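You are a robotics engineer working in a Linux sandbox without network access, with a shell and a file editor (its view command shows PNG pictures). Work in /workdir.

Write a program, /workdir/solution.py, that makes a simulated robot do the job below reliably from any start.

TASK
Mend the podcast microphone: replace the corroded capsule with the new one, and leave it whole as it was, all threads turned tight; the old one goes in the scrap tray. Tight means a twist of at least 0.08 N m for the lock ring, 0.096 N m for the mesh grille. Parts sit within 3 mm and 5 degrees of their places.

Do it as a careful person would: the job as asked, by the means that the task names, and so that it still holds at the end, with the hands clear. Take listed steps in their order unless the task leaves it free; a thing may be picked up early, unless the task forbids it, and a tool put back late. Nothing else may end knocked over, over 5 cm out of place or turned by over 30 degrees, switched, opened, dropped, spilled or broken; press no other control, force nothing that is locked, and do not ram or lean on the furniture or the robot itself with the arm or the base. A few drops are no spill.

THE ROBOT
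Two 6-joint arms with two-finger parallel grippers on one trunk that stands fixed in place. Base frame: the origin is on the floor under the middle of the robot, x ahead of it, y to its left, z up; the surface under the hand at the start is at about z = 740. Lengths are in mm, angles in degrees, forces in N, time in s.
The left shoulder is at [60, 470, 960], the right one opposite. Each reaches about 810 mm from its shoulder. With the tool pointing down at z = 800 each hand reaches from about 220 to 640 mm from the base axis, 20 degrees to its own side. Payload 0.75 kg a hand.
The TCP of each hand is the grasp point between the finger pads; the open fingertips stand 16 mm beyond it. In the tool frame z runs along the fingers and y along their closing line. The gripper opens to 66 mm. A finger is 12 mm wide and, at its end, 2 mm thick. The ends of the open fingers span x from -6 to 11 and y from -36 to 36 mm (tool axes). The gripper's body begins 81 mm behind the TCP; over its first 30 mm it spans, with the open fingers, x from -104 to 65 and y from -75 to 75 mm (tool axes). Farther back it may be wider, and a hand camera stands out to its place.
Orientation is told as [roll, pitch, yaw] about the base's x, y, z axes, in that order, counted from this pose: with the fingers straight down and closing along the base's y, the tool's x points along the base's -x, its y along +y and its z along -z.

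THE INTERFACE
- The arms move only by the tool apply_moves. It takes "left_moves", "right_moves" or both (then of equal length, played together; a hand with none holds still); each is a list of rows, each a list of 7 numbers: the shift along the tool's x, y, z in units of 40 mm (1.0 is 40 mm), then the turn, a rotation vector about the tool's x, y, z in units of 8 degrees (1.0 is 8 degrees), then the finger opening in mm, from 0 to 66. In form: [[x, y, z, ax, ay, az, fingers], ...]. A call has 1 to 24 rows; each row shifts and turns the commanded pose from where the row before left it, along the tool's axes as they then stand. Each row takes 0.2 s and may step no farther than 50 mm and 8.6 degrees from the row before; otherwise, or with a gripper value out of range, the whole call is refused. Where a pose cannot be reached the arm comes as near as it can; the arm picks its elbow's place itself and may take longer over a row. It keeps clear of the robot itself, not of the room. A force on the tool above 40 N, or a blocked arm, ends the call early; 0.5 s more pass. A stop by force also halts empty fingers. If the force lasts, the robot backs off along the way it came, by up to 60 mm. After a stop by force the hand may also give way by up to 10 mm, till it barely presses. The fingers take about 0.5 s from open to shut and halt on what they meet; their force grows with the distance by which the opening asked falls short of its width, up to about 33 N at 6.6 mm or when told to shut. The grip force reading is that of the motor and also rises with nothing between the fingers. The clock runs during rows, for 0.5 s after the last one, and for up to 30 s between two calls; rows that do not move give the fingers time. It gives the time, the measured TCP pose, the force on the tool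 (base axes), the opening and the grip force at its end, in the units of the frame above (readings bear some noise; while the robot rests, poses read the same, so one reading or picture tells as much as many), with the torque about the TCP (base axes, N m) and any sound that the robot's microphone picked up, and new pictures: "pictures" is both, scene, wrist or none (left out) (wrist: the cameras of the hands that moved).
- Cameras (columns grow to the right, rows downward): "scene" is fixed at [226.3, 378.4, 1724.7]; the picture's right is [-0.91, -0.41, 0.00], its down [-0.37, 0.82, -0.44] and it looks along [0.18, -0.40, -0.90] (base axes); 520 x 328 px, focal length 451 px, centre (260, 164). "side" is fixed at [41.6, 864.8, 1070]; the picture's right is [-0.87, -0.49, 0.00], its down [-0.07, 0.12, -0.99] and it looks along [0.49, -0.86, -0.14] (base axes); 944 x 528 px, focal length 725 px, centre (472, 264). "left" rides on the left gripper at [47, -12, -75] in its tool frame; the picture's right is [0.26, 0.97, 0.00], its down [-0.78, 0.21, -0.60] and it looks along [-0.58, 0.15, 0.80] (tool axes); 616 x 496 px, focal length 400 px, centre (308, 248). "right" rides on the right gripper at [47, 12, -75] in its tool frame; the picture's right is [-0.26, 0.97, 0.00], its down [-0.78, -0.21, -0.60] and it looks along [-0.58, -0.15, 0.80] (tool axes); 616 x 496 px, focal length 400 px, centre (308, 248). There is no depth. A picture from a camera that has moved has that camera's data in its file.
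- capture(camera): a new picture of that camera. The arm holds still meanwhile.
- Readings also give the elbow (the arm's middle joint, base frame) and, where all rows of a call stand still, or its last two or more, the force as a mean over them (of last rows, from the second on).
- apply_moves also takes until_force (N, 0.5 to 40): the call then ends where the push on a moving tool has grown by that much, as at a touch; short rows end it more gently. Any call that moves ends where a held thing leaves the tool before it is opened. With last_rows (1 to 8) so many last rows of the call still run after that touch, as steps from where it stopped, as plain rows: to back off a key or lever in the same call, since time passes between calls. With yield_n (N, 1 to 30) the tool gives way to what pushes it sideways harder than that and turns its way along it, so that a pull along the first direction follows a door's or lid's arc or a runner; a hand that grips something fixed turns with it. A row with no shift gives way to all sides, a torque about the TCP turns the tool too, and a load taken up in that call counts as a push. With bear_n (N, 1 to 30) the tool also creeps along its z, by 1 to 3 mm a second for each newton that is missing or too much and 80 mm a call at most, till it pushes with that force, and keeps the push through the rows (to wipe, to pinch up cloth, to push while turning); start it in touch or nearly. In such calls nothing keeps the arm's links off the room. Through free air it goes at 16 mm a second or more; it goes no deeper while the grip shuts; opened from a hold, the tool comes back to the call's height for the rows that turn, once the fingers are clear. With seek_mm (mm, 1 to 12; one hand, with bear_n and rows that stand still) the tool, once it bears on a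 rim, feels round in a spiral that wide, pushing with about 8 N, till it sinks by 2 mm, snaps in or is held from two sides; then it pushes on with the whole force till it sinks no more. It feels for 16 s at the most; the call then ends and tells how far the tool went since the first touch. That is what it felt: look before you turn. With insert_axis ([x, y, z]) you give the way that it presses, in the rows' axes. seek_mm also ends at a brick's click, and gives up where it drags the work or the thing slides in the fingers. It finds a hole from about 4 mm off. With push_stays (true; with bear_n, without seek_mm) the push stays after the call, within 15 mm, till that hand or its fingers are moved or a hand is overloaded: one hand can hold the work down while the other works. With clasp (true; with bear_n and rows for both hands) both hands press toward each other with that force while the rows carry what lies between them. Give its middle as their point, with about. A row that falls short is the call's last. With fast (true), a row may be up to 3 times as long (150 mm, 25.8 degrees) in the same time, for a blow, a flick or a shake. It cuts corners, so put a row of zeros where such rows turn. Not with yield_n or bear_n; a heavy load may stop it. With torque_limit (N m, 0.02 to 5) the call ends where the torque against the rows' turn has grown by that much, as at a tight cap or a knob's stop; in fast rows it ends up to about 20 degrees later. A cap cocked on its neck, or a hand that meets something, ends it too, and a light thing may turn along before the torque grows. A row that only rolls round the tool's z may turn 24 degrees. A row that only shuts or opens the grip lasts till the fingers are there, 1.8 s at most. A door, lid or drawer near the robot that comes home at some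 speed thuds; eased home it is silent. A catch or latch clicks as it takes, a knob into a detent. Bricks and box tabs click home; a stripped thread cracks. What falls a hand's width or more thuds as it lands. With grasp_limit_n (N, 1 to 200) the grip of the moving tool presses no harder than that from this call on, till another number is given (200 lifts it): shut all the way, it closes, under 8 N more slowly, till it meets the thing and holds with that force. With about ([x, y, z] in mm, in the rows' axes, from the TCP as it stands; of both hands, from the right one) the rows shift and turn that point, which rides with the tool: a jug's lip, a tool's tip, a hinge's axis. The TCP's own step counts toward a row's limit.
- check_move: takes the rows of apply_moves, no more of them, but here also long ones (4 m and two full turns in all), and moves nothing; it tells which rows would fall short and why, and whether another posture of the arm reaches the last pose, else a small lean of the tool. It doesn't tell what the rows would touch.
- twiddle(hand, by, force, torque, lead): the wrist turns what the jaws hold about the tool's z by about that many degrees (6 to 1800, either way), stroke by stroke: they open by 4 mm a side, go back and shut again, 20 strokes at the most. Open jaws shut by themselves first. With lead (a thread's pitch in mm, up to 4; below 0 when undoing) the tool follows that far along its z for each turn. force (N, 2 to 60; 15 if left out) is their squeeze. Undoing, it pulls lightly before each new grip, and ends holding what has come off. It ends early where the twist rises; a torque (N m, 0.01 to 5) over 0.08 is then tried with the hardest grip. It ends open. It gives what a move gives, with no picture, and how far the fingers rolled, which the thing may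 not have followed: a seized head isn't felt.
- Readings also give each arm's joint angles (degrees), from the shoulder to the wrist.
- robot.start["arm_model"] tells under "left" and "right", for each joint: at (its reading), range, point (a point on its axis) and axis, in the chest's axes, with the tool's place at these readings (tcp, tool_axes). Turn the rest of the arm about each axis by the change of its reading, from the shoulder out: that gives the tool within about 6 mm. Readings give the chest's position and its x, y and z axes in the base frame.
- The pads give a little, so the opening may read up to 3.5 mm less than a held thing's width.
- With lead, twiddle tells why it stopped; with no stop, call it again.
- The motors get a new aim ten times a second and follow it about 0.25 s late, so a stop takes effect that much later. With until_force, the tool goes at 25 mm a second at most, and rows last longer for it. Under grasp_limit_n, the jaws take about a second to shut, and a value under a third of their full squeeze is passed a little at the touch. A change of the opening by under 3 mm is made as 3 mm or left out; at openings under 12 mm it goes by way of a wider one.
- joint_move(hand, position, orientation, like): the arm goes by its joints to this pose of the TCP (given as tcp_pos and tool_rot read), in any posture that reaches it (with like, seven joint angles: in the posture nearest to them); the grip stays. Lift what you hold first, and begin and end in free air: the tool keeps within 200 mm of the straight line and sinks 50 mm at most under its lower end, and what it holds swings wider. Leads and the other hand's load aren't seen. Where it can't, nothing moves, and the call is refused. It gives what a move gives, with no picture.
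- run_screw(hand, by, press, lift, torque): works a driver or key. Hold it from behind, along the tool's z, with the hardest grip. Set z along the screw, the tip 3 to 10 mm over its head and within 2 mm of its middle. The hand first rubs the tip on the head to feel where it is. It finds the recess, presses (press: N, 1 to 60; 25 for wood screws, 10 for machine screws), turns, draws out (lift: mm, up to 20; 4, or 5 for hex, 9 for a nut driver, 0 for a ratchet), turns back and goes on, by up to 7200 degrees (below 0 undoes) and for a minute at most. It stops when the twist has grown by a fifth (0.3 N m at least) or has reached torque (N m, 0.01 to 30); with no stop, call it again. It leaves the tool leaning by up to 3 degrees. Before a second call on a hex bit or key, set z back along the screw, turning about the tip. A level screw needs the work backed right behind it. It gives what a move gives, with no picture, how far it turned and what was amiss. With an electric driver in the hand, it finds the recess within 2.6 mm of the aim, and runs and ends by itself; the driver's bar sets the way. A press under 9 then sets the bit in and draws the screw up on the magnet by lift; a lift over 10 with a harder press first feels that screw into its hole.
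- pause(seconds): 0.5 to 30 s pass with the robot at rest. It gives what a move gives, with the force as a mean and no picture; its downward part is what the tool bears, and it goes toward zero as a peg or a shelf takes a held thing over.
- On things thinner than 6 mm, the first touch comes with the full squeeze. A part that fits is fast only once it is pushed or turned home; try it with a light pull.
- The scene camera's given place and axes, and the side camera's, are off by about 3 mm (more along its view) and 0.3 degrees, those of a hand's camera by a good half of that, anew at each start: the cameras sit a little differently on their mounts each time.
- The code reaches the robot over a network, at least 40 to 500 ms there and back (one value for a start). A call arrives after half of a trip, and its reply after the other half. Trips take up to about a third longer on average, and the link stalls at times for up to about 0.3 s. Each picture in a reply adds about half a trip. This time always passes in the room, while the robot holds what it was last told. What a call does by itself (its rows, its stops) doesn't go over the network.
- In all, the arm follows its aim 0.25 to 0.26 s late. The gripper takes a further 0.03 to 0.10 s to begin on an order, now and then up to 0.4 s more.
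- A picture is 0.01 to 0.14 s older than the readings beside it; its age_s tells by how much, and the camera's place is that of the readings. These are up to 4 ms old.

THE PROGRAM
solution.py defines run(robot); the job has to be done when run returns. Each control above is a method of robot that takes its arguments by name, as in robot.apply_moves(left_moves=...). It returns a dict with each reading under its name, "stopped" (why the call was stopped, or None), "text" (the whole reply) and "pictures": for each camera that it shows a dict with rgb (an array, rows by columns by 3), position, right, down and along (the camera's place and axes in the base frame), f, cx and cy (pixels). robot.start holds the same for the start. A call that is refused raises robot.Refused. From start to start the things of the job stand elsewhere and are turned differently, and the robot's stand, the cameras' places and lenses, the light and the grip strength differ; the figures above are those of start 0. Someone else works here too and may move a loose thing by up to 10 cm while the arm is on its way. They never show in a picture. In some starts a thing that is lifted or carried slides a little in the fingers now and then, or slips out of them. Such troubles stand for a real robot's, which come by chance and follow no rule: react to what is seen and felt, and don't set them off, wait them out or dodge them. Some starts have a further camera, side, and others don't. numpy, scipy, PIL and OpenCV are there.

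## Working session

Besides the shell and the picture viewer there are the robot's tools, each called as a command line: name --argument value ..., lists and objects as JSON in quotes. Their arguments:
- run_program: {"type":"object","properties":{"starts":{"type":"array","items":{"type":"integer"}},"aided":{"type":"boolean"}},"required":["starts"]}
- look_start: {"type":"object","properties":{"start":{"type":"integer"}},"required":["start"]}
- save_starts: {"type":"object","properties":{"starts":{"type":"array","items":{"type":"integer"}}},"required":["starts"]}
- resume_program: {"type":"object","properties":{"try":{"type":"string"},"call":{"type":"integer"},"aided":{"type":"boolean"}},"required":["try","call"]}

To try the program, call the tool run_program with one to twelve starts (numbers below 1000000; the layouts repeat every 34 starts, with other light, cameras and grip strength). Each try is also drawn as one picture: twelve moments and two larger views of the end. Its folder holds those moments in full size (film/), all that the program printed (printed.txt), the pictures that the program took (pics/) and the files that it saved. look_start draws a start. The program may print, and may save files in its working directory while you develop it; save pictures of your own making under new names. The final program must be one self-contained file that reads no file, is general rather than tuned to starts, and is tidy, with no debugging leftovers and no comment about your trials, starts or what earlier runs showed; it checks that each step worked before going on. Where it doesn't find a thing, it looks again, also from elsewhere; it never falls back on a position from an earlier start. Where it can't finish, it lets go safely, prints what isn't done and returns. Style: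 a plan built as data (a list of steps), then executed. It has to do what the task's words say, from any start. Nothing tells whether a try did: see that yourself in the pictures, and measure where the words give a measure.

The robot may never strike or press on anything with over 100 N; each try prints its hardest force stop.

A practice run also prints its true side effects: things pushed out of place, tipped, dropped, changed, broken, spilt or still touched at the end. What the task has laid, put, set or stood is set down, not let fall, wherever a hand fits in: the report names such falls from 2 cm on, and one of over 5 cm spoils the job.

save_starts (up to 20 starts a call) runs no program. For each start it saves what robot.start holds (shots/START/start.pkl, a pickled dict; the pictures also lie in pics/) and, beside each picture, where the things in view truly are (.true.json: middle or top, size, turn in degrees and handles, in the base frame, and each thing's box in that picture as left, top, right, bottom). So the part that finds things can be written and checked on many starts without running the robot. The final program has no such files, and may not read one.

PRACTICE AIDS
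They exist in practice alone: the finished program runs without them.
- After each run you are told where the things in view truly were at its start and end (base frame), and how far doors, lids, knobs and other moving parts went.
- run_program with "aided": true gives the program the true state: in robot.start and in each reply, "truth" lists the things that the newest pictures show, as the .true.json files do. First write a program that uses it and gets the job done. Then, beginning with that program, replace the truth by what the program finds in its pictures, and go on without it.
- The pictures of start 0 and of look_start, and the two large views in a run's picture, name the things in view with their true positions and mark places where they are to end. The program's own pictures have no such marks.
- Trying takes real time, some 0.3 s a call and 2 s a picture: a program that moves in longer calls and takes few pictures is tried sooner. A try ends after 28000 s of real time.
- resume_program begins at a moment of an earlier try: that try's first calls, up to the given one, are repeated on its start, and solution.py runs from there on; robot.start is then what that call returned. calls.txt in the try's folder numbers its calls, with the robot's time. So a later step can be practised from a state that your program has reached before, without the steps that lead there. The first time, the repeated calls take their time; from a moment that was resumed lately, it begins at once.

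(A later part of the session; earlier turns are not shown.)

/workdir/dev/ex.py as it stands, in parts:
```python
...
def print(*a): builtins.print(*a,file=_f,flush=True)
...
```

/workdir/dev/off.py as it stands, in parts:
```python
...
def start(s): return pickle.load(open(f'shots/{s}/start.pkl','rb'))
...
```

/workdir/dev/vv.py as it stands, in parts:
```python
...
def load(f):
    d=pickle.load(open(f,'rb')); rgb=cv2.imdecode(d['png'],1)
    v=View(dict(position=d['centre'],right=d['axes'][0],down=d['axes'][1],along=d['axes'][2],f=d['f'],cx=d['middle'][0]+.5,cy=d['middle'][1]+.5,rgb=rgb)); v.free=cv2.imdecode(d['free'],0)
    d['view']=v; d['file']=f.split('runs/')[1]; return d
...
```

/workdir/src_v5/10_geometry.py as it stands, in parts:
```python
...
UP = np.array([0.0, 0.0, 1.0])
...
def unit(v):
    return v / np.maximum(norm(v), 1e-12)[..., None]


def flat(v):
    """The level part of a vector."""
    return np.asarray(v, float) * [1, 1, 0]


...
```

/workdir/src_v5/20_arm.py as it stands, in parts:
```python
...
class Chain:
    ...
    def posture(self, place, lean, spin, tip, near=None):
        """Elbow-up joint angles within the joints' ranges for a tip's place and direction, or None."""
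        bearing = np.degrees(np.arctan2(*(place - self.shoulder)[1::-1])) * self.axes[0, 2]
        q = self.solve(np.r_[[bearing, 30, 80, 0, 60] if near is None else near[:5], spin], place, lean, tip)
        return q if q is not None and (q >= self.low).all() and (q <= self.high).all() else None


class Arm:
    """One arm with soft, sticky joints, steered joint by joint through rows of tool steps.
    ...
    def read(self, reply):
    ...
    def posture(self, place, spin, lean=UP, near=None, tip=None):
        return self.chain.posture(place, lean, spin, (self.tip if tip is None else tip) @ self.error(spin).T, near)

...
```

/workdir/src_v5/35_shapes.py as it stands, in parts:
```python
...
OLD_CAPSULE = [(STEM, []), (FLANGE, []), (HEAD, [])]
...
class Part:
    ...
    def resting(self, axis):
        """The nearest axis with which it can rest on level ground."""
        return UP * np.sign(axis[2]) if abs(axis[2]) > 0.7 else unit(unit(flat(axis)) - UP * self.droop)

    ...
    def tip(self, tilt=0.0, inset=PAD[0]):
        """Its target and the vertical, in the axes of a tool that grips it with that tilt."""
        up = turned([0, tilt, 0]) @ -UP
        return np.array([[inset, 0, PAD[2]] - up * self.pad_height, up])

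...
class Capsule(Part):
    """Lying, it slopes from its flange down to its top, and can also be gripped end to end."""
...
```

View /workdir/t.png

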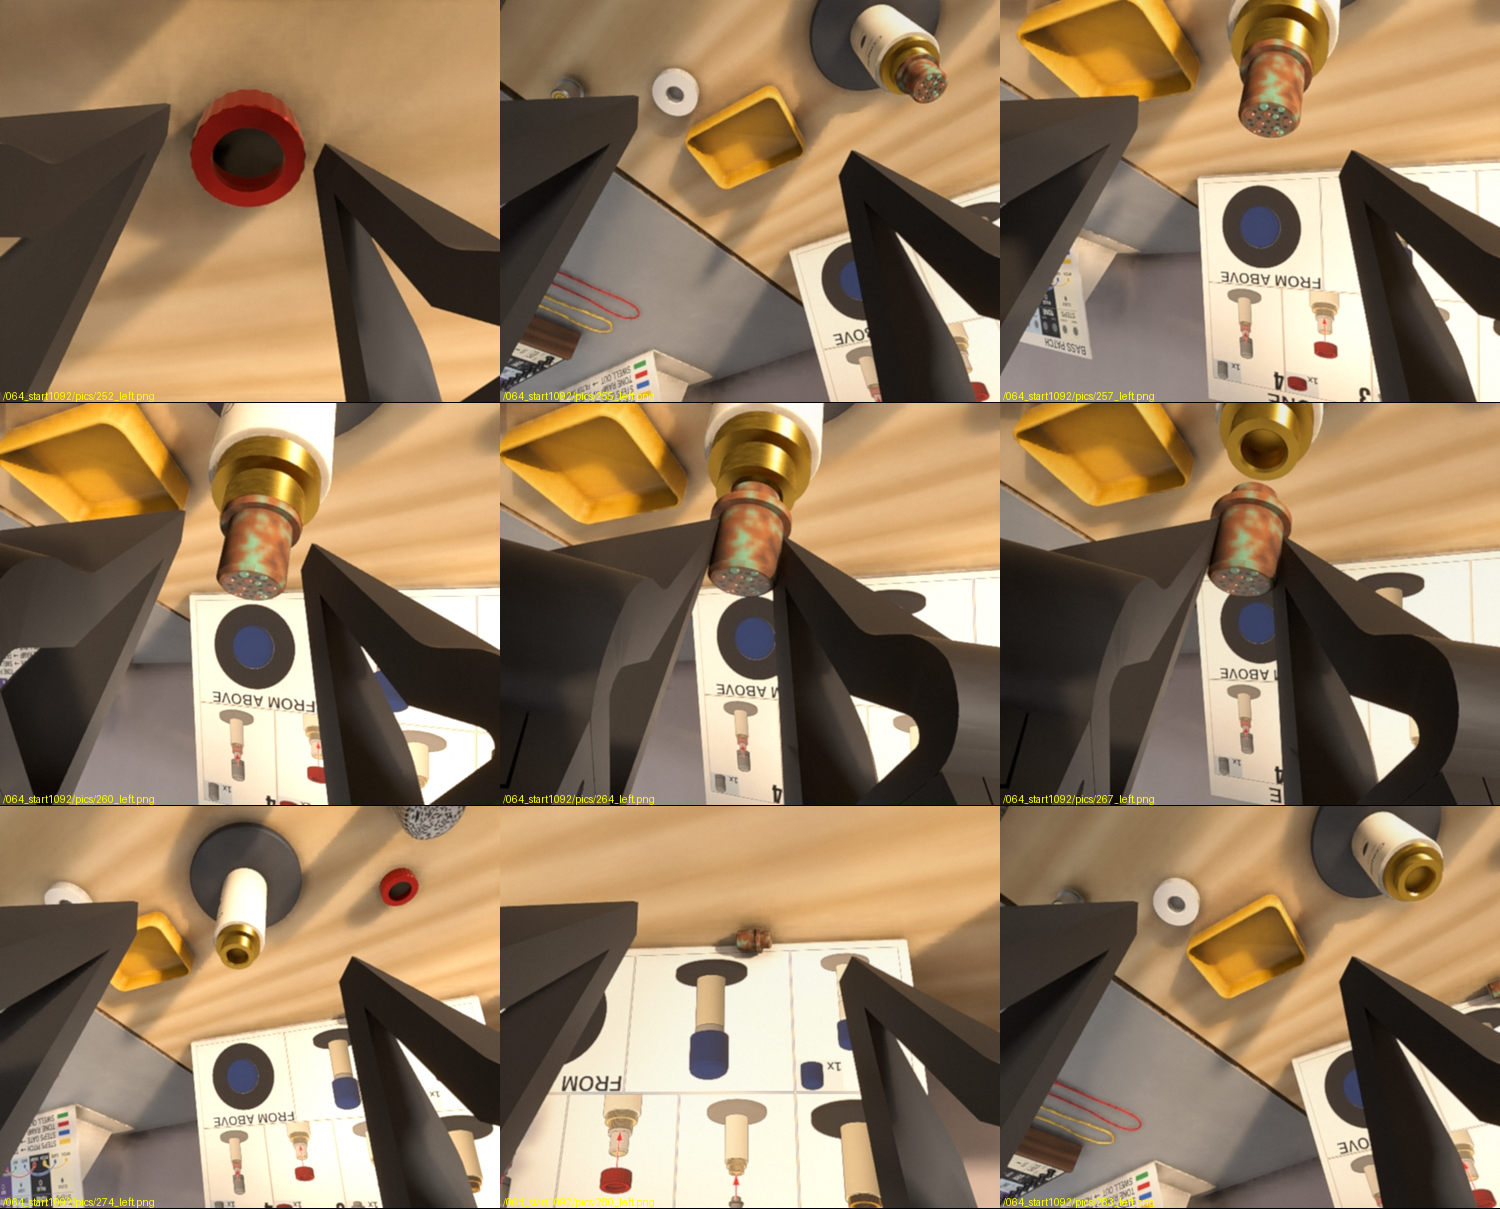

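```bash
cd /workdir; cat src/35_shapes.py src/40_hand.py; cat dev/h1.py
```

```text
# ---------------------------------------------------------------- the things

BODY = [([(54, 1.2), (54, 9), (52.5, 10.5)], []), ([(20.5, 16.2), (20.5, 95)], [])]
THREAD = [([(17.5, 95), (17.5, 103)], [(17.5, 103, 0)])]
NECK = [([(13, 103), (13, 113)], [(13, 113, 0), (9.25, 113, 1)])]
STEM, FLANGE, HEAD = [(7, 0), (7.9, 1), (7.9, 8.5)], [(12.55, 8.5), (12.55, 11)], [(10, 11), (10, 29.5), (9, 30.6)]
OLD_CAPSULE = [(STEM, []), (FLANGE, []), (HEAD, [])]
NEW_CAPSULE = [(STEM, [(7, 0, 0)]), (FLANGE, [(12.55, 8.5, 0)]), (HEAD, [(10, 29.5, 0), (8.05, 30.6, 1)])]
RING = [([(16.3, 0), (16.3, 13.5)], [(16.3, 13.5, 0), (10.25, 13.5, 0)])]
COLLAR = [(20.4, 0), (20.4, 15.2)]
GRILLE = [([(20.4, 0), (20.4, 51.5), (18.6, 56.2), (15.5, 58)], [(20.4, 15.2, 0), (17.8, 0, -1)])]
FOAM = [([(25.7, 0), (27.5, 3), (27.5, 46), (26.6, 50.5), (24.1, 54.3), (20.3, 56.9), (15.8, 57.8)], [])]


def raised(shape, by):
    return [([(r, z + by) for r, z in profile], [(r, z + by, face) for r, z, face in creases])
            for profile, creases in shape]


class Part:
    """A round part. Its place is the point of the ground under its middle.

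    marks names what shows it in a picture, at which height and over what radius. seat is the height
    of its foot on the microphone, and rise how far it stands above that. waist is how far from its foot
    the pads grip it; width and squeeze belong to that grip. tight is its thread's least twist.
    """
    droop, grip_period, least_score, meshed, soft = 0.0, 180, 0.5, False, False

    def __init__(self, name, shape, marks, seat, waist, width, squeeze, tight=None):
        self.name, self.shape, self.marks = name, shape, marks
        self.seat, self.waist, self.width, self.squeeze, self.tight = seat, waist, width, squeeze, tight
        self.place, self.axis, self.rise = None, UP, 0.0
        self.fallen, self.dropped, self.misses, self.catches, self.balks = False, False, [], 0, 0

    @property
    def height(self):
        return self.shape[-1][0][-1][1]

    @property
    def profile(self):
        return [(0, 0)] + [point for profile, _ in self.shape for point in profile]

    @property
    def upright(self):
        return self.axis[2] > 0.5

    @property
    def capsized(self):
        """Whether it has to be righted."""
        return not self.upright and self.shape is not OLD_CAPSULE

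    @property
    def pad_height(self):
        return max((self.foot(self.axis) + self.axis * self.waist)[2], 10)

    @property
    def slide(self):
        """How far it can slide down in the fingers before it leaves them."""
        return self.height - self.waist + 5

    @property
    def headroom(self):
        """How far above their grip the open fingers clear it."""
        return lathe(self.profile, self.foot(self.axis), self.axis)[:, 2].max() - self.pad_height + 20

    def attitudes(self):
        """The axes with which it may be found."""
        if self.fallen:
            return [self.resting(axis) for axis in (UP, -UP, *ROUND[::10])]
        return [self.axis] if self.upright and not self.dropped else [self.axis, self.resting(-self.axis)]

    def resting(self, axis):
        """The nearest axis with which it can rest on level ground."""
        return UP * np.sign(axis[2]) if abs(axis[2]) > 0.7 else unit(unit(flat(axis)) - UP * self.droop)

    def foot(self, axis):
        """From its place to its foot, when it rests with that axis."""
        return -flat(axis) * self.height / 2 - UP * lathe(self.profile, axis=axis)[:, 2].min()

    def target(self):
        """The point of the ground under its waist."""
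        return self.place + flat(self.axis) * (self.waist - self.height / 2)

    def seen_as(self, match):
        leans = self.dropped and angle(match.axis, self.resting(match.axis)) > 9
        self.axis = match.axis if leans else self.resting(match.axis)
        self.place = match.origin + (match.axis - self.axis) * self.height - self.foot(self.axis)

    def likeness(self, view, match):
        """By how much a match is better than it has to be, going by its outline, its ends and its colour."""
        credit = min(self.end_credit(view, match), 0.05) + self.colour_credit(view, match)
        return match.score - self.least_score + credit

    def end_credit(self, view, match):
        """What speaks for a match having the part the right way round, besides its outline."""
        return 0.0

    def colour_credit(self, view, match):
        marks = self.marks[0](view) * view.free
        return np.interp(marks[view.inside(self.profile, match)].mean(), (0.05, 0.25), (-0.5, 0.05))

    def fills(self, opening, closing_line):
        width = self.height - 1 if abs(closing_line @ self.axis) > 0.7 else self.width
        return opening > width - 6 if self.soft else abs(opening - width) < 2.5

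    def opening(self, closing_line):
        """An opening with which the fingers pass it."""
        points = lathe(self.profile, -self.axis * self.waist, self.axis)
        return min(66.0, 2 * abs(points @ closing_line).max() + 15)

    def askew(self, tool, tilt):
        """By how much a tool is turned wrong to grip it where it lies. A righting grip fits only one way round."""
        if abs(self.axis[2]) > 0.5:
            return 0.0
        off = angle(flat(self.axis), flat(tool @ turned([0, tilt + 90, 0]) @ -UP))
        period = 360 if tilt < 0 else self.grip_period
        return abs((off + period / 2) % period - period / 2) + 12 * (45 < off < 135)

    def tip(self, tilt=0.0, inset=PAD[0]):
        """Its target and the vertical, in the axes of a tool that grips it with that tilt."""
        up = turned([0, tilt, 0]) @ -UP
        return np.array([[inset, 0, PAD[2]] - up * self.pad_height, up])

    def distance(self, points):
        """How far the points stay from it."""
        points = points - self.place - self.foot(self.axis)
        along, across = points @ self.axis, norm(np.cross(points, self.axis))
        return np.min([np.maximum(across - max(profile)[0], np.maximum(along - profile[-1][1], -along - 5))
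                       for profile, _ in self.shape], 0)


class Cap(Part):
    """It is open at its foot, where it shows black."""

    def end_credit(self, view, match):
        light = hues(view)[0]
        for height, sign in ((0, -1), (self.height, 1)):
            end = view.inside([(15, height)], match) & (view.free > 0)
            if sign * unit(view.centre - match.origin - match.axis * height) @ match.axis > 0.3 and end.any():
                shade = np.percentile(light[view.free > 0], 70) - light[end].mean()
                return sign * np.interp(shade, (0.9, 1.5), (0.15, -0.15))
        return 0.0


class Foam(Cap):
    """It squashes in the fingers."""
    soft = True


class Grille(Cap):
    """Its collar is plain, the rest is mesh."""
    least_score, meshed = 0.4, True

    def end_credit(self, view, match):
        return super().end_credit(view, match) or self.collar_credit(view, match)

    def collar_credit(self, view, match):
        whole, mesh = view.inside(self.profile, match) & (view.free > 0), ~view.inside(COLLAR, match)
        holes = disc(2.5 * view.f / norm(view.centre - match.origin))
        speckle = cv2.morphologyEx(speckle_marks(view), cv2.MORPH_CLOSE, holes)
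        return 0.3 * ((2 * mesh - 1) * (ramp(speckle, 0, 0.3) - 0.5))[whole].sum() / max(whole.sum(), 1)


class Ring(Part):
    """Its narrow hole is at its top."""

    def end_credit(self, view, match):
        red, hole = red_marks(view), view.inside([(10.25, self.height)], match)
        lip = view.inside([(14, self.height)], match) & ~hole
        end_on = abs(unit(view.centre - match.origin) @ match.axis) > 0.7
        return 0.4 * (red[lip].mean() - red[hole].mean() - 0.6) if end_on and lip.any() and hole.any() else 0.0


class Capsule(Part):
    """Lying, it slopes from its flange down to its top, and can also be gripped end to end."""
    droop, grip_period = 0.14, 90

    def __init__(self, name, shape):
        super().__init__(name, shape, (speckle_marks, 25, 6.5), seat=104, waist=23, width=19, squeeze=15)

    def colour_credit(self, view, match):
        """The corroded capsule is dark, with brown and green blotches; the new one is grey with a golden top."""
        light, yellow, red = hues(view)
        rust, facing = red - yellow / 2, unit(view.centre - match.origin) @ match.axis
        body, top = view.inside(HEAD, match), view.inside([(6.5, self.height)], match)
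        side = view.inside(self.profile, match) & ~(view.inside([(11, self.height)], match) & (facing > 0))
        if not (side.any() and (body & ~top).any()) or abs(rust[body].mean()) > 0.22:
            return -1.0
        gold = ramp(yellow[top].mean() - yellow[body & ~top].mean(), 0, 0.25) if top.any() and facing > 0.35 else 0.5
        blotched = ramp(rust[side].std(), 0.03, 0.06)
        dark = ramp(np.median(light[body]) - np.percentile(light[view.free > 0], 70), -0.35, -0.55)
        if self.shape is OLD_CAPSULE:
            return 0.3 * blotched + 0.2 * dark - 0.55 - 0.1 * (gold > 0.9)
        return 0.2 * gold - 0.15 - 0.5 * blotched * max(dark, 1 - gold)


class Microphone(Part):
    """The body with whatever parts are on it. Its home is where somebody else last stood it."""

    def __init__(self, parts):
        super().__init__("microphone", BODY, None, seat=0, waist=84, width=40, squeeze=30)
        self.parts, self.home = parts, None
        self.rebuild()

    @property
    def column(self):
        return [point for profile, _ in self.shape[1:] for point in profile]

    def seen_as(self, match):
        before = self.place
        super().seen_as(match)
        if before is None or norm(flat(self.place - before)) > 20:
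            self.home = self.place

    def add(self, part, rise):
        self.parts += [] if part in self.parts else [part]
        part.place, part.axis, part.rise, part.fallen, part.dropped = None, UP, rise, False, False
        self.rebuild()

    def remove(self, part):
        self.parts.remove(part)
        self.rebuild()

    def colour_credit(self, view, match):
        return 0.0

    def rebuild(self):
        shapes = [raised(part.shape[-2:], part.seat + part.rise) for part in self.parts]
        if len(shapes) > 2:
            self.shape = BODY + sum(shapes[2:], [])
        elif len(shapes) == 2:
            (_, (head, creases)), ring = shapes
            self.shape = BODY + THREAD + ring + [([(head[0][0], ring[0][0][1][1])] + head[1:], creases)]
        else:
            self.shape = BODY + THREAD + NECK + sum(shapes, [])
        self.meshed, self.least_score = (True, Grille.least_score) if len(shapes) == 3 else (False, Part.least_score)
        self.marks = (blue_marks, 136, 18) if len(shapes) == 4 else (dark_marks, 10, 35)


class Tray:
    """The yellow scrap tray."""
    name, size, height, floor = "scrap tray", np.array([112.0, 82.0]), 26.0, 4.0

    def __init__(self):
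        self.place, self.axes = None, np.eye(3)

    def outside(self, points):
        """How far the points lie outside its walls, seen from above."""
        return (abs((points - self.place) @ self.axes)[..., :2] - self.size / 2).max(-1)

    def distance(self, points):
        return np.maximum(abs(self.outside(points) + 1) - 1, points[..., 2] - TABLE_Z - self.height)

    def spot(self, view):
        """Lays its rectangle on the yellow in a picture. What is hidden or black counts neither for nor against it."""
        pixels = view.project(GRID + UP * 0.6 * self.height)
        yellow = view.pick(yellow_marks(view), pixels)
        votes = ((2 * yellow - 1) * view.sees(pixels) * (1 - view.pick(dark_marks(view), pixels))).astype(np.float32)
        patch, fits = GRID[:71, :71] - GRID[35, 35], []
        for axes in [turned(UP * yaw) for yaw in range(0, 180, 6)]:
            inside = (abs(patch @ axes)[..., :2] < self.size / 2).all(-1)
            share = blurred(cv2.filter2D(votes, -1, inside / inside.sum()), 4)
            fits.append((share.max(), GRID.reshape(-1, 3)[share.argmax()], axes))
        share, place, axes = max(fits, key=lambda fit: fit[0])
        log("  tray", place, turn_of(axes), float(share))  # DEV
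        if share > 0.5:
            self.place, self.axes = place, axes
        return share > 0.5


# ---------------------------------------------------------------- hands

class Hand(Arm):
    """An arm with its camera and the part that it holds. grain is that part's axis, in the tool's axes."""

    def __init__(self, robot, name):
        super().__init__(robot, name)
        view = View(robot.capture(camera=name)["pictures"][name])
        self.lens = view.axes @ self.axes
        self.told_mount = self.mount = self.axes.T @ (view.centre - self.p)
        self.mounts = []
        self.lean_doubt = 3.0
        self.wide = self.opening
        self.held, self.grain, self.lost, self.parked = None, None, None, False

    @property
    def tool(self):
        return self.axes @ self.error(self.q[5])

    @property
    def tilt(self):
        return np.degrees(np.arctan2(-self.tip[1, 0], -self.tip[1, 2]))

    def picture(self):
        view = View(self.robot.capture(camera=self.name)["pictures"][self.name])
        if self.width > 65 and len(self.mounts) < 5:
            self.find_mount(view)
        view.centre, view.axes = self.p + self.tool @ self.mount, self.lens @ self.tool.T
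        return view

    def mask(self, view):
        """Hides the fingers and what they hold."""
        for side in (-1, 1):
            view.hide(self.p + (FINGER + [0, self.width / 2, 0]) * [1, side, 1] @ self.tool.T, 5)
        if self.held:
            view.hide(lathe(self.held.profile, *self.tip_pose(self.q)[:2]), 5)
        return view

    def find_mount(self, view):
        """Learns where the camera sits on the hand from the edges of the open fingers."""
        ends = np.concatenate([(FINGER_EDGES + [0, 33, 0]) * [1, side, 1] for side in (-1, 1)])
        ways = np.repeat(ends[:, 1] - ends[:, 0], 14, 0)
        points = np.repeat(ends[:, 0], 14, 0) + ways * np.tile(np.linspace(0.12, 0.88, 14), len(ends))[:, None]
        view.centre, view.axes = self.told_mount.copy(), self.lens
        for reach in (18, 12, 8, 5, 3, 2):
            pixels = view.project(points)
            normals = unit(view.project(points + ways / 10) - pixels)[:, ::-1] * [1, -1]
            gaps, strength = view.nearest_edges(view.tone, pixels, normals, reach)
            moved = [view.project(points - axis / 100) - pixels for axis in np.eye(3)]
            slopes = np.stack([(by * normals).sum(1) * 100 for by in moved], 1)
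            step, _ = robust_step(slopes, gaps, strength, reach, view.centre - self.told_mount, np.full(3, 2.0))
            view.centre += step
        if (strength * (abs(gaps - slopes @ step) < 1)).mean() > 0.5:
            self.mounts.append(view.centre)
            self.mount = np.median(self.mounts, 0)

    def fit(self, view, thing, guess, spread, may_lean=False):
        """The best match of a thing near a guessed place, in any attitude that it may have.

        Unless a standing thing may lean, any tilt that shows is put down to the hand.
        """
        def match(axis):
            foot = guess + thing.foot(axis)
            pivot, freedom, frame = foot + axis * thing.height / 2, (spread, spread, 3, 7, 7), np.eye(3)
            if abs(axis[2]) < 0.5:
                freedom, frame = (3, spread, spread, 12, 3), np.c_[UP, unit(np.cross(UP, axis)), unit(flat(axis))]
            elif not may_lean:
                pivot, freedom = self.p, (spread, spread, 3, self.lean_doubt, self.lean_doubt)
            return Match(view, thing.shape, foot, axis, pivot, freedom, thing.meshed, frame)

        return max(map(match, thing.attitudes()), key=lambda match: match.score + thing.end_credit(view, match))

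    def sight(self, thing, spread, view=None):
        """Corrects a thing's place from a picture. A tall thing, being upright, also corrects the skew."""
        view = view or self.mask(self.picture())
        match = self.fit(view, thing, thing.place, spread)
        if match.score < thing.least_score + 0.1:
            match = max(match, self.fit(view, thing, thing.place, spread + 7), key=lambda match: match.score)
        seen(self, view, thing, match)  # DEV
        if match.score < thing.least_score * (0.72 if thing.dropped else 1):
            return False
        thing.seen_as(match)
        if thing.height > 100 and match.doubt[3:].max() < 0.28 * self.lean_doubt and not self.held:
            fix = swing(match.axis, UP)
            thing.place = self.p + fix @ (match.origin - self.p)
            self.correct(fix)
            self.lean_doubt = 0.7
        return True

    def correct(self, fix):
        """Notes that the hand is truly turned by fix, in the base's axes, from what was thought."""
        wrist = self.chain.forward(np.r_[self.q[:5], 0])[1]
        self.skew = wrist.T @ fix @ wrist @ self.skew

    def close_on(self, part, target, squeeze):
        """Shuts the fingers on a part that is between them. Tells whether they hold it."""
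        opening = self.opening
        self.grip(part.width if part.soft else 0.0, squeeze)
        show(self, "grip " + part.name)  # DEV
        if not part.fills(self.width, self.tool[:, 1]):
            self.grip(opening)
            return False
        self.wide = min(opening, self.width + 20)
        point, axis = np.array([target - self.p, UP]) @ self.tool * [1, 0, 1]
        self.held, self.tip, self.grain = part, np.array([point, unit(axis)]), part.axis @ self.tool
        return True

    def let_go(self):
        """Takes the load off the fingers and opens them."""
        self.held = None
        self.relax()
        self.grip(self.wide)

    def send(self, orders, **options):
        ran = super().send(orders, **options)
        if self.held and self.width < self.held.width / 2:
            self.lose()
        if self.held and self.held.soft and not ran:
            self.check_hold(self.picture())
        return ran

    def lose(self):
        self.held, self.lost = None, self.held
        raise Trouble("the %s has slipped from the fingers" % self.lost.name)

    def check_hold(self, view):
        """Measures how the held part sits between the fingers, where it may have slid or swung."""
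        part, pad, (foot, axis, _) = self.held, self.p + self.tool @ PAD, self.tip_pose(self.q)
        if not part.upright:
            return
        if part.soft:
            if part.marks[0](view)[view.cover(lathe([(12, 0)], pad, self.tool[:, 2]))].mean() < 0.3:
                self.lose()
            view = view.unsquashed(self.p, self.tool[:, 1], (self.width + 1) / (2 * max(part.profile)[0]))
        best = Match(view, part.shape, foot, axis, pad, (2, 0.5, 3, 0.5, 2), part.meshed, self.tool)
        if best.score < (0.52 if part.meshed else 0.72):
            swings, drops = [turned(self.tool[:, 1] * by) for by in range(-24, 25, 8)], np.arange(0, part.slide, 8)[:4]
            slid = max((Match(view, part.shape, pad + turn @ (foot - pad) - UP * drop, turn @ axis, pad,
                              (3, 0.5, 4, 0.5, 4), part.meshed, self.tool) for turn in swings for drop in drops),
                       key=lambda match: match.score)
            best = slid if slid.score > best.score + 0.08 else best
        seen(self, view, part, best, True)  # DEV
        if best.score > 0.4:
            if angle(axis, best.axis) > 4 or norm(foot - best.origin) > 4: show(self, "ODD slid %.1f deg %.1f mm" % (angle(axis, best.axis), norm(foot - best.origin)), part.name)  # DEV
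            self.tip = np.array([best.origin - self.p, best.axis]) @ self.tool
            if (pad - best.origin) @ best.axis > part.height + (-1 if part.soft else 10):
                self.lose()


exec(open('/workdir/dev/vv.py').read())
st=pickle.load(open('/workdir/shots/0/start.pkl','rb'))
class R: start=st
a=Arm(R,'left'); P=parts(); sh=a.chain.shoulder
for name,mh in (('foam',153),('grille',134.6),('ring',134.6)):
    p=P[name]; print(name)
    for reach in (430,480,520,557,580,600,620):
        place=flat(sh)+reach*unit(np.array([420.,-380,0]))+UP*(740+mh); out=[]
        for tilt in (0,5,10,15,20,25,30):
            ok=[z for z in range(0,120,4) if a.posture(place+UP*z,0,tip=p.tip(tilt)) is not None]
            q=a.posture(place+UP*14,0,tip=p.tip(tilt))
            out.append('t%d:%s(%s)'%(tilt,max(ok,default='-'),'-' if q is None else '%d,%d'%(q[2],q[4])))
        print(' ',reach,*out)
```

```bash
cd /workdir; cat src/20_arm.py; cat dev/p13.py; cat dev/build.sh; cat dev/dbg.py
```

```text
# ---------------------------------------------------------------- arms

BARE_TIP = np.array([[0.0, 0, 0], [0, 0, -1]])
LEARNING = np.array([0.4, 0.25, 0.25, 0.4, 0.4, 0])


class Chain:
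    """Kinematics of one arm, from the model that the robot gives at the start."""

    def __init__(self, start, name):
        model = start["arm_model"][name]
        self.used = [i for i, (low, high) in enumerate(model["range"]) if high > low]
        origin, axes = np.array(start["chest position"]), np.array(start["chest axes"])
        self.rest = np.array(model["at"])[self.used]
        self.points = origin + np.array(model["point"])[self.used] @ axes
        self.axes = unit(np.array(model["axis"])[self.used] @ axes)
        self.low, self.high = np.array(model["range"])[self.used].T + [[3], [-3]]
        self.low[[2, 4]] = 22.0, 14.0
        self.tcp = origin + np.array(model["tcp"]) @ axes
        self.tool = Rotation.from_matrix((np.array(model["tool_axes"]) @ axes).T).as_matrix()
        self.shoulder = self.points[1]

    def forward(self, q, point=(0, 0, 0)):
        """Place of a point of the tool, the tool's axes and the Jacobian (per degree) at joint angles q."""
        rot, shift, axes, points = np.eye(3), np.zeros(3), [], []
        for axis, pivot, by in zip(self.axes, self.points, q - self.rest):
            axes.append(rot @ axis)
            points.append(rot @ pivot + shift)
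            step = turned(axis * by)
            shift, rot = shift + rot @ (pivot - step @ pivot), rot @ step
        place, axes = rot @ (self.tcp + self.tool @ point) + shift, np.array(axes)
        return place, rot @ self.tool, np.r_[np.radians(np.cross(axes, place - points)).T, axes.T]

    def solve(self, q, place, wanted, tip=None):
        """Joint angles near q that give the TCP a place and the tool the wanted axes, or None.

        With a tip (a point and a direction in the tool's axes) that point gets the place and that
        direction becomes the wanted one, while the last joint stays as it is.
        """
        q = np.array(q, float)
        for _ in range(40):
            if tip is None:
                p, axes, jac = self.forward(q)
                miss = np.r_[place - p, turn_of(wanted @ axes.T)]
            else:
                p, axes, jac = self.forward(q, tip[0])
                axis, jac = axes @ tip[1], jac[:, :5]
                jac[3:] -= np.outer(axis, axis @ jac[3:])
                miss = np.r_[place - p, unit(np.cross(axis, wanted)) * angle(axis, wanted)]
            if abs(miss).max() < 0.005:
                return q
            step = np.linalg.solve(jac.T @ jac + 1e-4 * np.eye(jac.shape[1]), jac.T @ miss)
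            q[:len(step)] += step * min(1.0, 15 / abs(step).max())
            q[2] = max(q[2], 5.0)
        return None

    def posture(self, place, lean, spin, tip, near=None):
        """Elbow-up joint angles within the joints' ranges for a tip's place and direction, or None."""
        bearing = np.degrees(np.arctan2(*(place - self.shoulder)[1::-1])) * self.axes[0, 2]
        q = self.solve(np.r_[[bearing, 30, 80, 0, 60] if near is None else near[:5], spin], place, lean, tip)
        return q if q is not None and (q >= self.low).all() and (q <= self.high).all() else None


class Arm:
    """One arm with soft, sticky joints, steered joint by joint through rows of tool steps.

    A joint rests anywhere within a band around its order plus its sag. So it is moved by
    ordering it past its goal by half that band, and then eased to the band's middle,
    where friction holds it.

    Moves steer the tip: the foot and the axis of the part that is held or about to be gripped,
    in the tool's true axes. skew turns the wrist as it is read into the wrist as it truly is.
    """

    def __init__(self, robot, name):
        self.robot, self.name = robot, name
        self.chain = Chain(robot.start, name)
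        self.read(robot.start)
        self.goal = self.q.copy()
        self.order = self.q - self.slack(self.q)[0]
        self.lead = np.zeros(6)
        self.bias = np.zeros(6)
        self.opening = 66.0
        self.skew = np.eye(3)
        self.tip = BARE_TIP

    def read(self, reply):
        self.reply = reply
        self.p = np.array(reply[self.name + "_tcp_pos"])
        self.axes = Rotation.from_euler("xyz", reply[self.name + "_tool_rot"], degrees=True).as_matrix() @ FINGERS_DOWN
        self.width = reply[self.name + "_gripper_width"]
        self.twist = -float(np.array(reply[self.name + "_wrist_torque"]) @ self.axes[:, 2])
        coarse = np.array(reply[self.name + "_joint angles"])[self.chain.used]
        fine = self.chain.solve(coarse, self.p, self.axes)
        self.q = coarse if fine is None else fine

    def error(self, spin):
        """The tool's true axes within its axes as read."""
        roll = turned(self.chain.tool.T @ self.chain.axes[5] * spin)
        return roll.T @ self.skew @ roll

    def tip_pose(self, q):
        point, axis = self.tip @ self.error(q[5]).T
        place, axes, jac = self.chain.forward(q, point)
        return place, axes @ axis, jac

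    def posture(self, place, spin, lean=UP, near=None, tip=None):
        return self.chain.posture(place, lean, spin, (self.tip if tip is None else tip) @ self.error(spin).T, near)

    @property
    def at(self):
        return self.tip_pose(self.q)[0]

    def slack(self, q):
        """Each joint's sag and half the width of its friction band."""
        p, axes, _ = self.chain.forward(q)
        reach = norm(flat(p - 170 * axes[:, 2] - self.chain.shoulder))
        return (np.array([0, 0.003 * reach - 0.3, 0.55, 0, 0, 0]),
                np.array([0.2, 0.3 + 0.001 * reach, 0.58, 0.2, 0.22, 0.33]))

    def order_for(self, q, lead):
        sag, band = self.slack(q)
        return q - sag - self.bias + band * lead

    def send(self, orders, **options):
        """Plays joint orders as rows. Tells whether they ran to their end."""
        rows = []
        for order in orders:
            only_rolls = abs(order - self.order)[:5].max() < 1e-6
            for count in itertools.count(2):
                poses = [self.chain.forward(q) for q in np.linspace(self.order, order, count)]
                steps = np.array([np.r_[axes.T @ (p_next - p) / 40, turn_of(axes.T @ axes_next) / 8]
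                                  for (p, axes, _), (p_next, axes_next, _) in zip(poses, poses[1:])])
                steps[:, :5] *= not only_rolls
                if norm(steps[:, :3]).max() < 1.2 and norm(steps[:, 3:]).max() < (2.94 if only_rolls else 1.05):
                    break
            rows += [[*step, float(self.opening)] for step in (steps + 0.0).tolist()]
            self.order = np.array(order)
        for i in range(0, len(rows), 24):
            self.read(self.robot.apply_moves(**{self.name + "_moves": rows[i:i + 24]}, **options))
            if self.reply["stopped"] or "out of reach" in self.reply["text"]:
                show(self, "STOPPED")  # DEV
                self.order = self.q.copy()
                self.jump(self.q)
                return False
        return True

    def follow(self, path, ease=True, **options):
        """Moves through the given joint angles."""
        orders = []
        for q in path:
            self.lead = np.clip(self.lead + (q - self.goal) / 0.06, -1, 1)
            self.goal = np.array(q)
            orders.append(self.order_for(q, self.lead))
        if ease:
            self.lead = np.zeros(6)
            orders += [orders[-1]] * 3 + [self.order_for(self.goal, self.lead)]
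        return self.send(orders, **options)

    def line(self, start, place, spin, pace):
        """Joint angles, pace mm apart, that take the tip straight from the posture start to stand at a place."""
        p, lean, _ = self.tip_pose(start)
        count = int(max(norm(place - p) / pace, angle(lean, UP) / 5, abs(spin - start[5]) / 7)) + 1
        path, q = [start], None
        for t in np.linspace(0, 1, count + 1)[1:]:
            pose = p + (place - p) * t, start[5] + (spin - start[5]) * t, unit(lean + (UP - lean) * t)
            q = self.posture(*pose, path[-1])
            q = self.posture(*pose) if q is None else q
            path += [] if q is None else [q]
        if q is None:
            raise Trouble("the %s hand does not reach %s" % (self.name, np.round(place)))
        return path[1:]

    def move(self, *places, spin=None, pace=35.0, **options):
        """Takes the tip through the places in straight lines."""
        path = [self.goal]
        for place in places:
            path += self.line(path[-1], np.asarray(place, float), self.goal[5] if spin is None else spin, pace)
        return self.follow(path[1:], **options)

    def settle(self, place, across=0.6, height=1.0):
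        """Corrects the tip's pose till it reads right, with the wrist and shoulder alone if they can do it.

        It grows less exacting as it goes, and learns by how much each joint misses its goal.
        """
        for leeway in np.linspace(0.8, 2.4, 14).clip(1):
            p, lean, jac = self.tip_pose(self.q)
            miss = place - p
            _ = locals().get("_n", -1) + 1; _n = _  # DEV
            log("  settle", _, miss, "lean %.2f" % angle(lean, UP), "q-goal", 10 * (self.q - self.goal)[:5], "bias", 10 * self.bias[:5])  # DEV
            if max(norm(miss[:2]) / across, abs(miss[2]) / height, angle(lean, UP) / 0.8) < leeway:
                return
            self.goal = np.r_[self.q[:5], self.goal[5]]
            joints = [3, 4] + [1] * int(abs(miss[2]) > 0.8 * height)
            q = self.goal.copy()
            q[joints] += np.linalg.lstsq(jac[:len(joints), joints], miss[:len(joints)], rcond=None)[0]
            if norm(miss) > 6 or angle(self.tip_pose(q)[1], UP) > 0.6 * leeway:
                q[:5] = self.line(self.q, place, self.q[5], 50)[-1][:5]
            log("  settle   by", 10 * (q - self.goal)[:5])  # DEV
            self.follow([q])
            self.bias += LEARNING * ((self.q - q).clip(-0.5, 0.5) - 0.15 * self.bias)

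    def relax(self):
        """Stays where it is without pushing."""
        self.goal, self.lead = self.q.copy(), np.zeros(6)
        self.send([self.order_for(self.goal, self.lead)])

    def jump(self, q):
        """Goes to a posture by the joints, after which the order is known exactly."""
        self.goal, self.lead = np.array(q), np.zeros(6)
        order = self.order_for(self.goal, self.lead)
        p, axes, _ = self.chain.forward(order)
        rpy = Rotation.from_matrix(axes @ FINGERS_DOWN).as_euler("xyz", degrees=True)
        try:
            self.read(self.robot.joint_move(hand=self.name, position=p.tolist(), orientation=rpy.tolist(),
                                            like=np.insert(order, 2, 0).tolist()))
        except self.robot.Refused:
            return False
        self.order = self.q.copy() if self.reply["stopped"] else order
        return not self.reply["stopped"]

    def roll(self, spin, rate=22.0, **options):
        """Turns the last joint alone, the others keeping their orders."""
        order = np.r_[self.order[:5], spin]
        self.goal = np.r_[self.goal[:5], spin]
        return self.send(np.linspace(self.order, order, int(abs(spin - self.order[5]) / rate) + 2)[1:], **options)

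    def grip(self, opening, force=None):
        self.opening = opening
        return self.send([self.order] * 3, **({} if force is None else {"grasp_limit_n": force}))



def run(robot):
    robot = Spy(robot)
    job = Job(robot); hand, mic = job.left, job.mic
    hand.grip(66.0)
    mic.remove(job.foam); mic.remove(job.grille)
    mic.place = mic.home = np.array([353., 60, 739])
    for h in job.hands:
        job.park(h); h.jump(h.goal); h.picture()
    view = job.scene()
    job.align(hand); job.travel(hand, mic.place + UP * 190 + 30 * unit(flat(hand.p - mic.place)), tip=job.foam.tip(5)); log(hand.sight(mic, 10)); job.align(hand)
    job.tray.spot(view); job.foam.place = np.array([386., 206, 739]); job.new.place = np.array([321., -61, 740]); job.note_bare(view); job.first_scene = view
    job.find_fallen(job.grille, mic.place)
    log('FELL', job.grille.place, job.grille.axis, tr(robot.capture(camera='left'), 'grille'))
    job.carry_out(Job.set_aside, job.grille)
    job.withdraw(None)
cd /workdir
if [ "$1" = final ]; then cat src/*.py | grep -v '# DEV' > solution.py
elif [ -n "$1" ]; then cat src/*.py dev/dbg.py dev/$1.py > solution.py; else cat src/*.py dev/dbg.py > solution.py; fi
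python3 -m py_compile solution.py; python3 -m pyflakes solution.py 2>/dev/null | grep -v 'imported but\|redefinition'
true


# ---- development only
import builtins, pickle
from PIL import Image
np.set_printoptions(precision=1, suppress=True, linewidth=220)
_f = open('log.txt', 'w')
def log(*a): builtins.print(*[('%.2f' % x if isinstance(x, float) else '[' + ' '.join('%.1f' % y for y in x) + ']' if isinstance(x, (np.ndarray, list)) and np.ndim(x) == 1 else x) for x in a], file=_f, flush=True)
def truth(d, name):
    for x in d.get('truth', []):
        if name in x['name'] and 'centre' in x and 'holder' not in x['name']: return x
def tr(d, *names):
    X = [(n, truth(d, n)) for n in names or ('micro', 'new', 'corr', 'ring', 'grille', 'foam')]
    return 'T ' + ' | '.join('%s %g %g %g y%d t%d' % (n, *x['centre'], x.get('yaw', 0), x.get('tilt', 0)) for n, x in X if x)
def show(h, tag, *names):
    p, lean, _ = h.tip_pose(h.goal); d = h.reply
    log(tag, 't%d' % d['time'], 'at', h.at, 'miss', h.at - p, 'spin %d' % h.q[5], 'F', d[h.name + '_contact_force'], 'tw', h.twist, 'w %.1f' % h.width, d['stopped'] or '', *[l for l in d['text'].split('\n') if 'sound' in l.lower() or 'hear' in l or 'out of reach' in l],
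        tr(h.robot.capture(camera=h.name), *names) if names and 'truth' in h.robot.start else '')
SIDE = False
def draw(v, ms, k=2):
    im = cv2.resize(v.rgb, None, fx=k, fy=k, interpolation=cv2.INTER_CUBIC)
    for m in ms:
        if m.dev:
            for u, g in zip(m.dev['U'], m.dev['good']): cv2.circle(im, tuple(((u + .5) * k - .5).round().astype(int).tolist()), 1, (0, 255, 0) if g > .4 else (255, 0, 255), -1)
    return im
def cut(v,m):
    d=m.dev; lo,hi=d['U'].min(0),d['U'].max(0); c=lo+hi; h=(hi-lo).max()+30
    return np.array(Image.fromarray(draw(v,[m])).crop((int(c[0]-h),int(c[1]-h),int(c[0]+h),int(c[1]+h))))
_n = [0]
def seen(h, v, thing, m, held=False, rate=False):
    _n[0] += 1
    if held: log('  #%d hold' % _n[0], thing.name, (m.origin - h.p) @ h.tool, np.degrees(m.axis @ h.tool)[:2], 'd', m.change, 'score', float(m.score))
    else: log('  #%d see' % _n[0], thing.name, m.origin + (m.axis - UP) * thing.height, 'd', m.change, 'score', float(m.score), 'dbt', float(m.doubt[3:].max()), *(['ax', m.axis] if m.axis[2] < .9 else []), *(['like', float(rate)] if rate else []))
    T = [x for x in _T[0] if thing.name in x['name'] and 'centre' in x]
    if not held and T and (thing.dropped or not thing.upright) and norm(m.origin + m.axis * thing.height / 2 - T[0]['centre']) < 40 and not hasattr(v, 'kept'):
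        v.kept = 1
        pickle.dump(dict(name=thing.name, T=T[0], p=h.p, png=cv2.imencode('.png', v.rgb)[1], free=cv2.imencode('.png', v.free)[1], centre=v.centre, axes=v.axes, f=v.f, middle=v.middle, origin=m.origin, axis=m.axis, score=m.score), open('v%03d.pkl' % _n[0], 'wb'))
    if 0 and isinstance(thing, Capsule) and not held and m.score > .4:
        mid = m.origin + m.axis * 15; T = sorted((float(norm(mid - x['centre'])), x['name']) for x in _T[0] if 'centre' in x)[:1]
        u = v.project(mid).astype(int); r = int(45 * v.f / norm(mid - v.centre)); box = np.s_[max(u[1] - r, 0):u[1] + r, max(u[0] - r, 0):u[0] + r]
        pickle.dump(dict(want=thing.name, T=T, score=m.score, axis=m.axis, far=norm(mid - v.centre), facing=unit(v.centre - m.origin) @ m.axis, rgb=v.rgb[box], free=v.free[box] > 0, body=v.inside(HEAD, m)[box], all=v.inside(thing.profile, m)[box], top=v.inside([(6.5, 30.6)], m)[box], ref=np.percentile(hues(v)[0][v.free > 0], 70)), open('c%03d.pkl' % _n[0], 'wb'))
    if m.dev and m.score > .3: Image.fromarray(cut(v, m)).resize((360, 360)).save('m%03d.jpg' % _n[0], quality=90)
def yaw(h, part):
    if 'truth' not in h.robot.start: return ''
    d = h.robot.capture(camera='left'); a, b = truth(d, part.name), truth(d, 'micro')
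    return '(%d,%d)' % ((a['yaw'] - b['yaw']) % 360, b['yaw']) if a and b else ''

_T = [[]]
class Spy:
    def __init__(s, robot): s.r = robot
    def __getattr__(s, n): return getattr(s.r, n)
    def capture(s, **k):
        d = s.r.capture(**k); _T[0] = d.get('truth', [])
        if d.get('time', 0) > LIMIT[0]: LIMIT[0] = 1e9; raise Failure('DEV time limit')
        return d
LIMIT = [2200]
_plain = run
def run(robot): _plain(Spy(robot))
```

```bash
cd /workdir; cat dev/vv.py | head -30; cat > dev/h2.py <<'E'
exec(open('/workdir/dev/vv.py').read())
st=pickle.load(open('/workdir/shots/0/start.pkl','rb'))
class R: start=st
a=Arm(R,'left'); sh=a.chain.shoulder
p=Capsule("corroded capsule", OLD_CAPSULE); p.axis=p.resting(np.array([0,1.,0]))
print(sh, a.chain.low, a.chain.high, st['arm_model']['left']['range'])
for tilt in (0,10,20,30,35,40,45,50,55):
    out=[]
    for z in (0,40,80,127,150,180):
        ok=[r for r in range(500,860,4) if a.posture(flat(sh)+r*unit(np.array([620.,-350,0]))+UP*(740+z),0,tip=p.tip(tilt)) is not None]
        r=max(ok,default=0); q=a.posture(flat(sh)+r*unit(np.array([620.,-350,0]))+UP*(740+z),0,tip=p.tip(tilt))
        out.append('z%d:%d(%s)'%(z,r,'-' if q is None else '%d,%d,%d'%(q[1],q[2],q[4])))
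    print(tilt,*out)
E
python3 dev/h2.py
```

```text
import pickle,glob,sys,os
os.chdir('/tmp'); 
src=''.join(open(f).read() for f in sorted(glob.glob('/workdir/src/*.py')))
exec(src); log=lambda *a:None; seen=lambda *a,**k:None; show=seen
np.set_printoptions(precision=1,suppress=True,linewidth=200)
from PIL import Image
def load(f):
    d=pickle.load(open(f,'rb')); rgb=cv2.imdecode(d['png'],1)
    v=View(dict(position=d['centre'],right=d['axes'][0],down=d['axes'][1],along=d['axes'][2],f=d['f'],cx=d['middle'][0]+.5,cy=d['middle'][1]+.5,rgb=rgb)); v.free=cv2.imdecode(d['free'],0)
    d['view']=v; d['file']=f.split('runs/')[1]; return d
def files(name,pat='0[45]*'):
    return [f for f in sorted(glob.glob('/workdir/runs/%s/v*.pkl'%pat)) if name in pickle.load(open(f,'rb'))['name']]
def crop(d,mm=40,n=200):
    v=d['view']; mid=d['origin']+d['axis']*7; u=v.project(mid); r=mm*v.f/norm(mid-v.centre)
    im=np.array(Image.fromarray(v.rgb).crop((int(u[0]-r),int(u[1]-r),int(u[0]+r),int(u[1]+r))).resize((n,n),Image.BICUBIC))
    cv2.putText(im,'%s t%d'%(d['file'].replace('_start','/').replace('.pkl',''),d['T'].get('tilt',0)),(2,12),0,.4,(255,255,255),1); return im
def sheet(ims,cols):
    ims=ims+[ims[0]*0]*(-len(ims)%cols); Image.fromarray(np.vstack([np.hstack(ims[i:i+cols]) for i in range(0,len(ims),cols)])).save('/workdir/t.png')
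class H:
    lean_doubt=.7
    fit=Hand.fit
def parts():
    return dict(foam=Foam("foam windscreen", FOAM, (blue_marks, 29, 18), seat=107, waist=33, width=50, squeeze=12),grille=Grille("mesh grille", GRILLE, (speckle_marks, 40, 14), seat=95, waist=27, width=40, squeeze=18, tight=0.096),ring=Ring("lock ring", RING, (red_marks, 8, 12), seat=105, waist=10, width=32, squeeze=15, tight=0.08))
def both(name,f):
    d=load(f); v=d['view']; p=parts()[name]; p.dropped=True; h=H(); h.p=d['p']; out=[]
    place=flat(d['origin']+d['axis']*p.height/2)+UP*740
    for s in (1,-1):
        a=p.resting(d['axis'])*s*(np.sign(d['axis'][2]) if abs(d['axis'][2])>.7 else 1); p.attitudes=lambda:[a]; m=h.fit(v,p,place,6); out.append('%s %.2f%+.2f'%(m.axis,m.score,p.end_credit(v,m)))
    print(d['file'],'t%d'%d['T'].get('tilt',0),*out)
[ 59.8 469.9 959.9] [-172. -101.   22. -172.   14. -172.] [172.  67. 175. 172. 123. 172.] [[-175.0, 175.0], [-104.0, 70.0], [0.0, 0.0], [2.0, 178.0], [-175.0, 175.0], [-105.0, 126.0], [-175.0, 175.0]]
0 z0:588(66,36,77) z40:592(64,31,83) z80:592(63,26,89) z127:584(59,26,94) z150:580(57,24,97) z180:572(55,23,100)
10 z0:624(66,36,66) z40:628(65,31,73) z80:628(63,27,79) z127:620(58,27,83) z150:616(57,25,86) z180:608(54,25,89)
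20 z0:656(66,39,54) z40:664(66,31,62) z80:664(64,27,68) z127:660(62,22,75) z150:652(57,27,75) z180:644(54,27,77)
30 z0:684(66,42,41) z40:696(66,33,50) z80:700(66,25,57) z127:696(63,22,63) z150:688(58,28,63) z180:684(57,23,68)
35 z0:696(65,44,34) z40:708(66,36,42) z80:712(64,31,49) z127:712(63,24,57) z150:708(61,24,59) z180:700(57,26,61)
40 z0:708(66,45,27) z40:720(66,38,35) z80:728(66,30,43) z127:728(64,24,51) z150:724(62,24,52) z180:716(57,27,54)
45 z0:716(66,48,20) z40:732(66,39,28) z80:740(66,32,36) z127:744(66,22,45) z150:740(63,24,47) z180:732(58,28,48)
50 z0:0(-) z40:740(66,42,21) z80:748(65,36,27) z127:756(66,25,38) z150:752(63,27,39) z180:748(60,26,42)
55 z0:0(-) z40:0(-) z80:756(65,39,20) z127:764(65,30,28) z150:764(64,28,32) z180:764(64,22,37)
```

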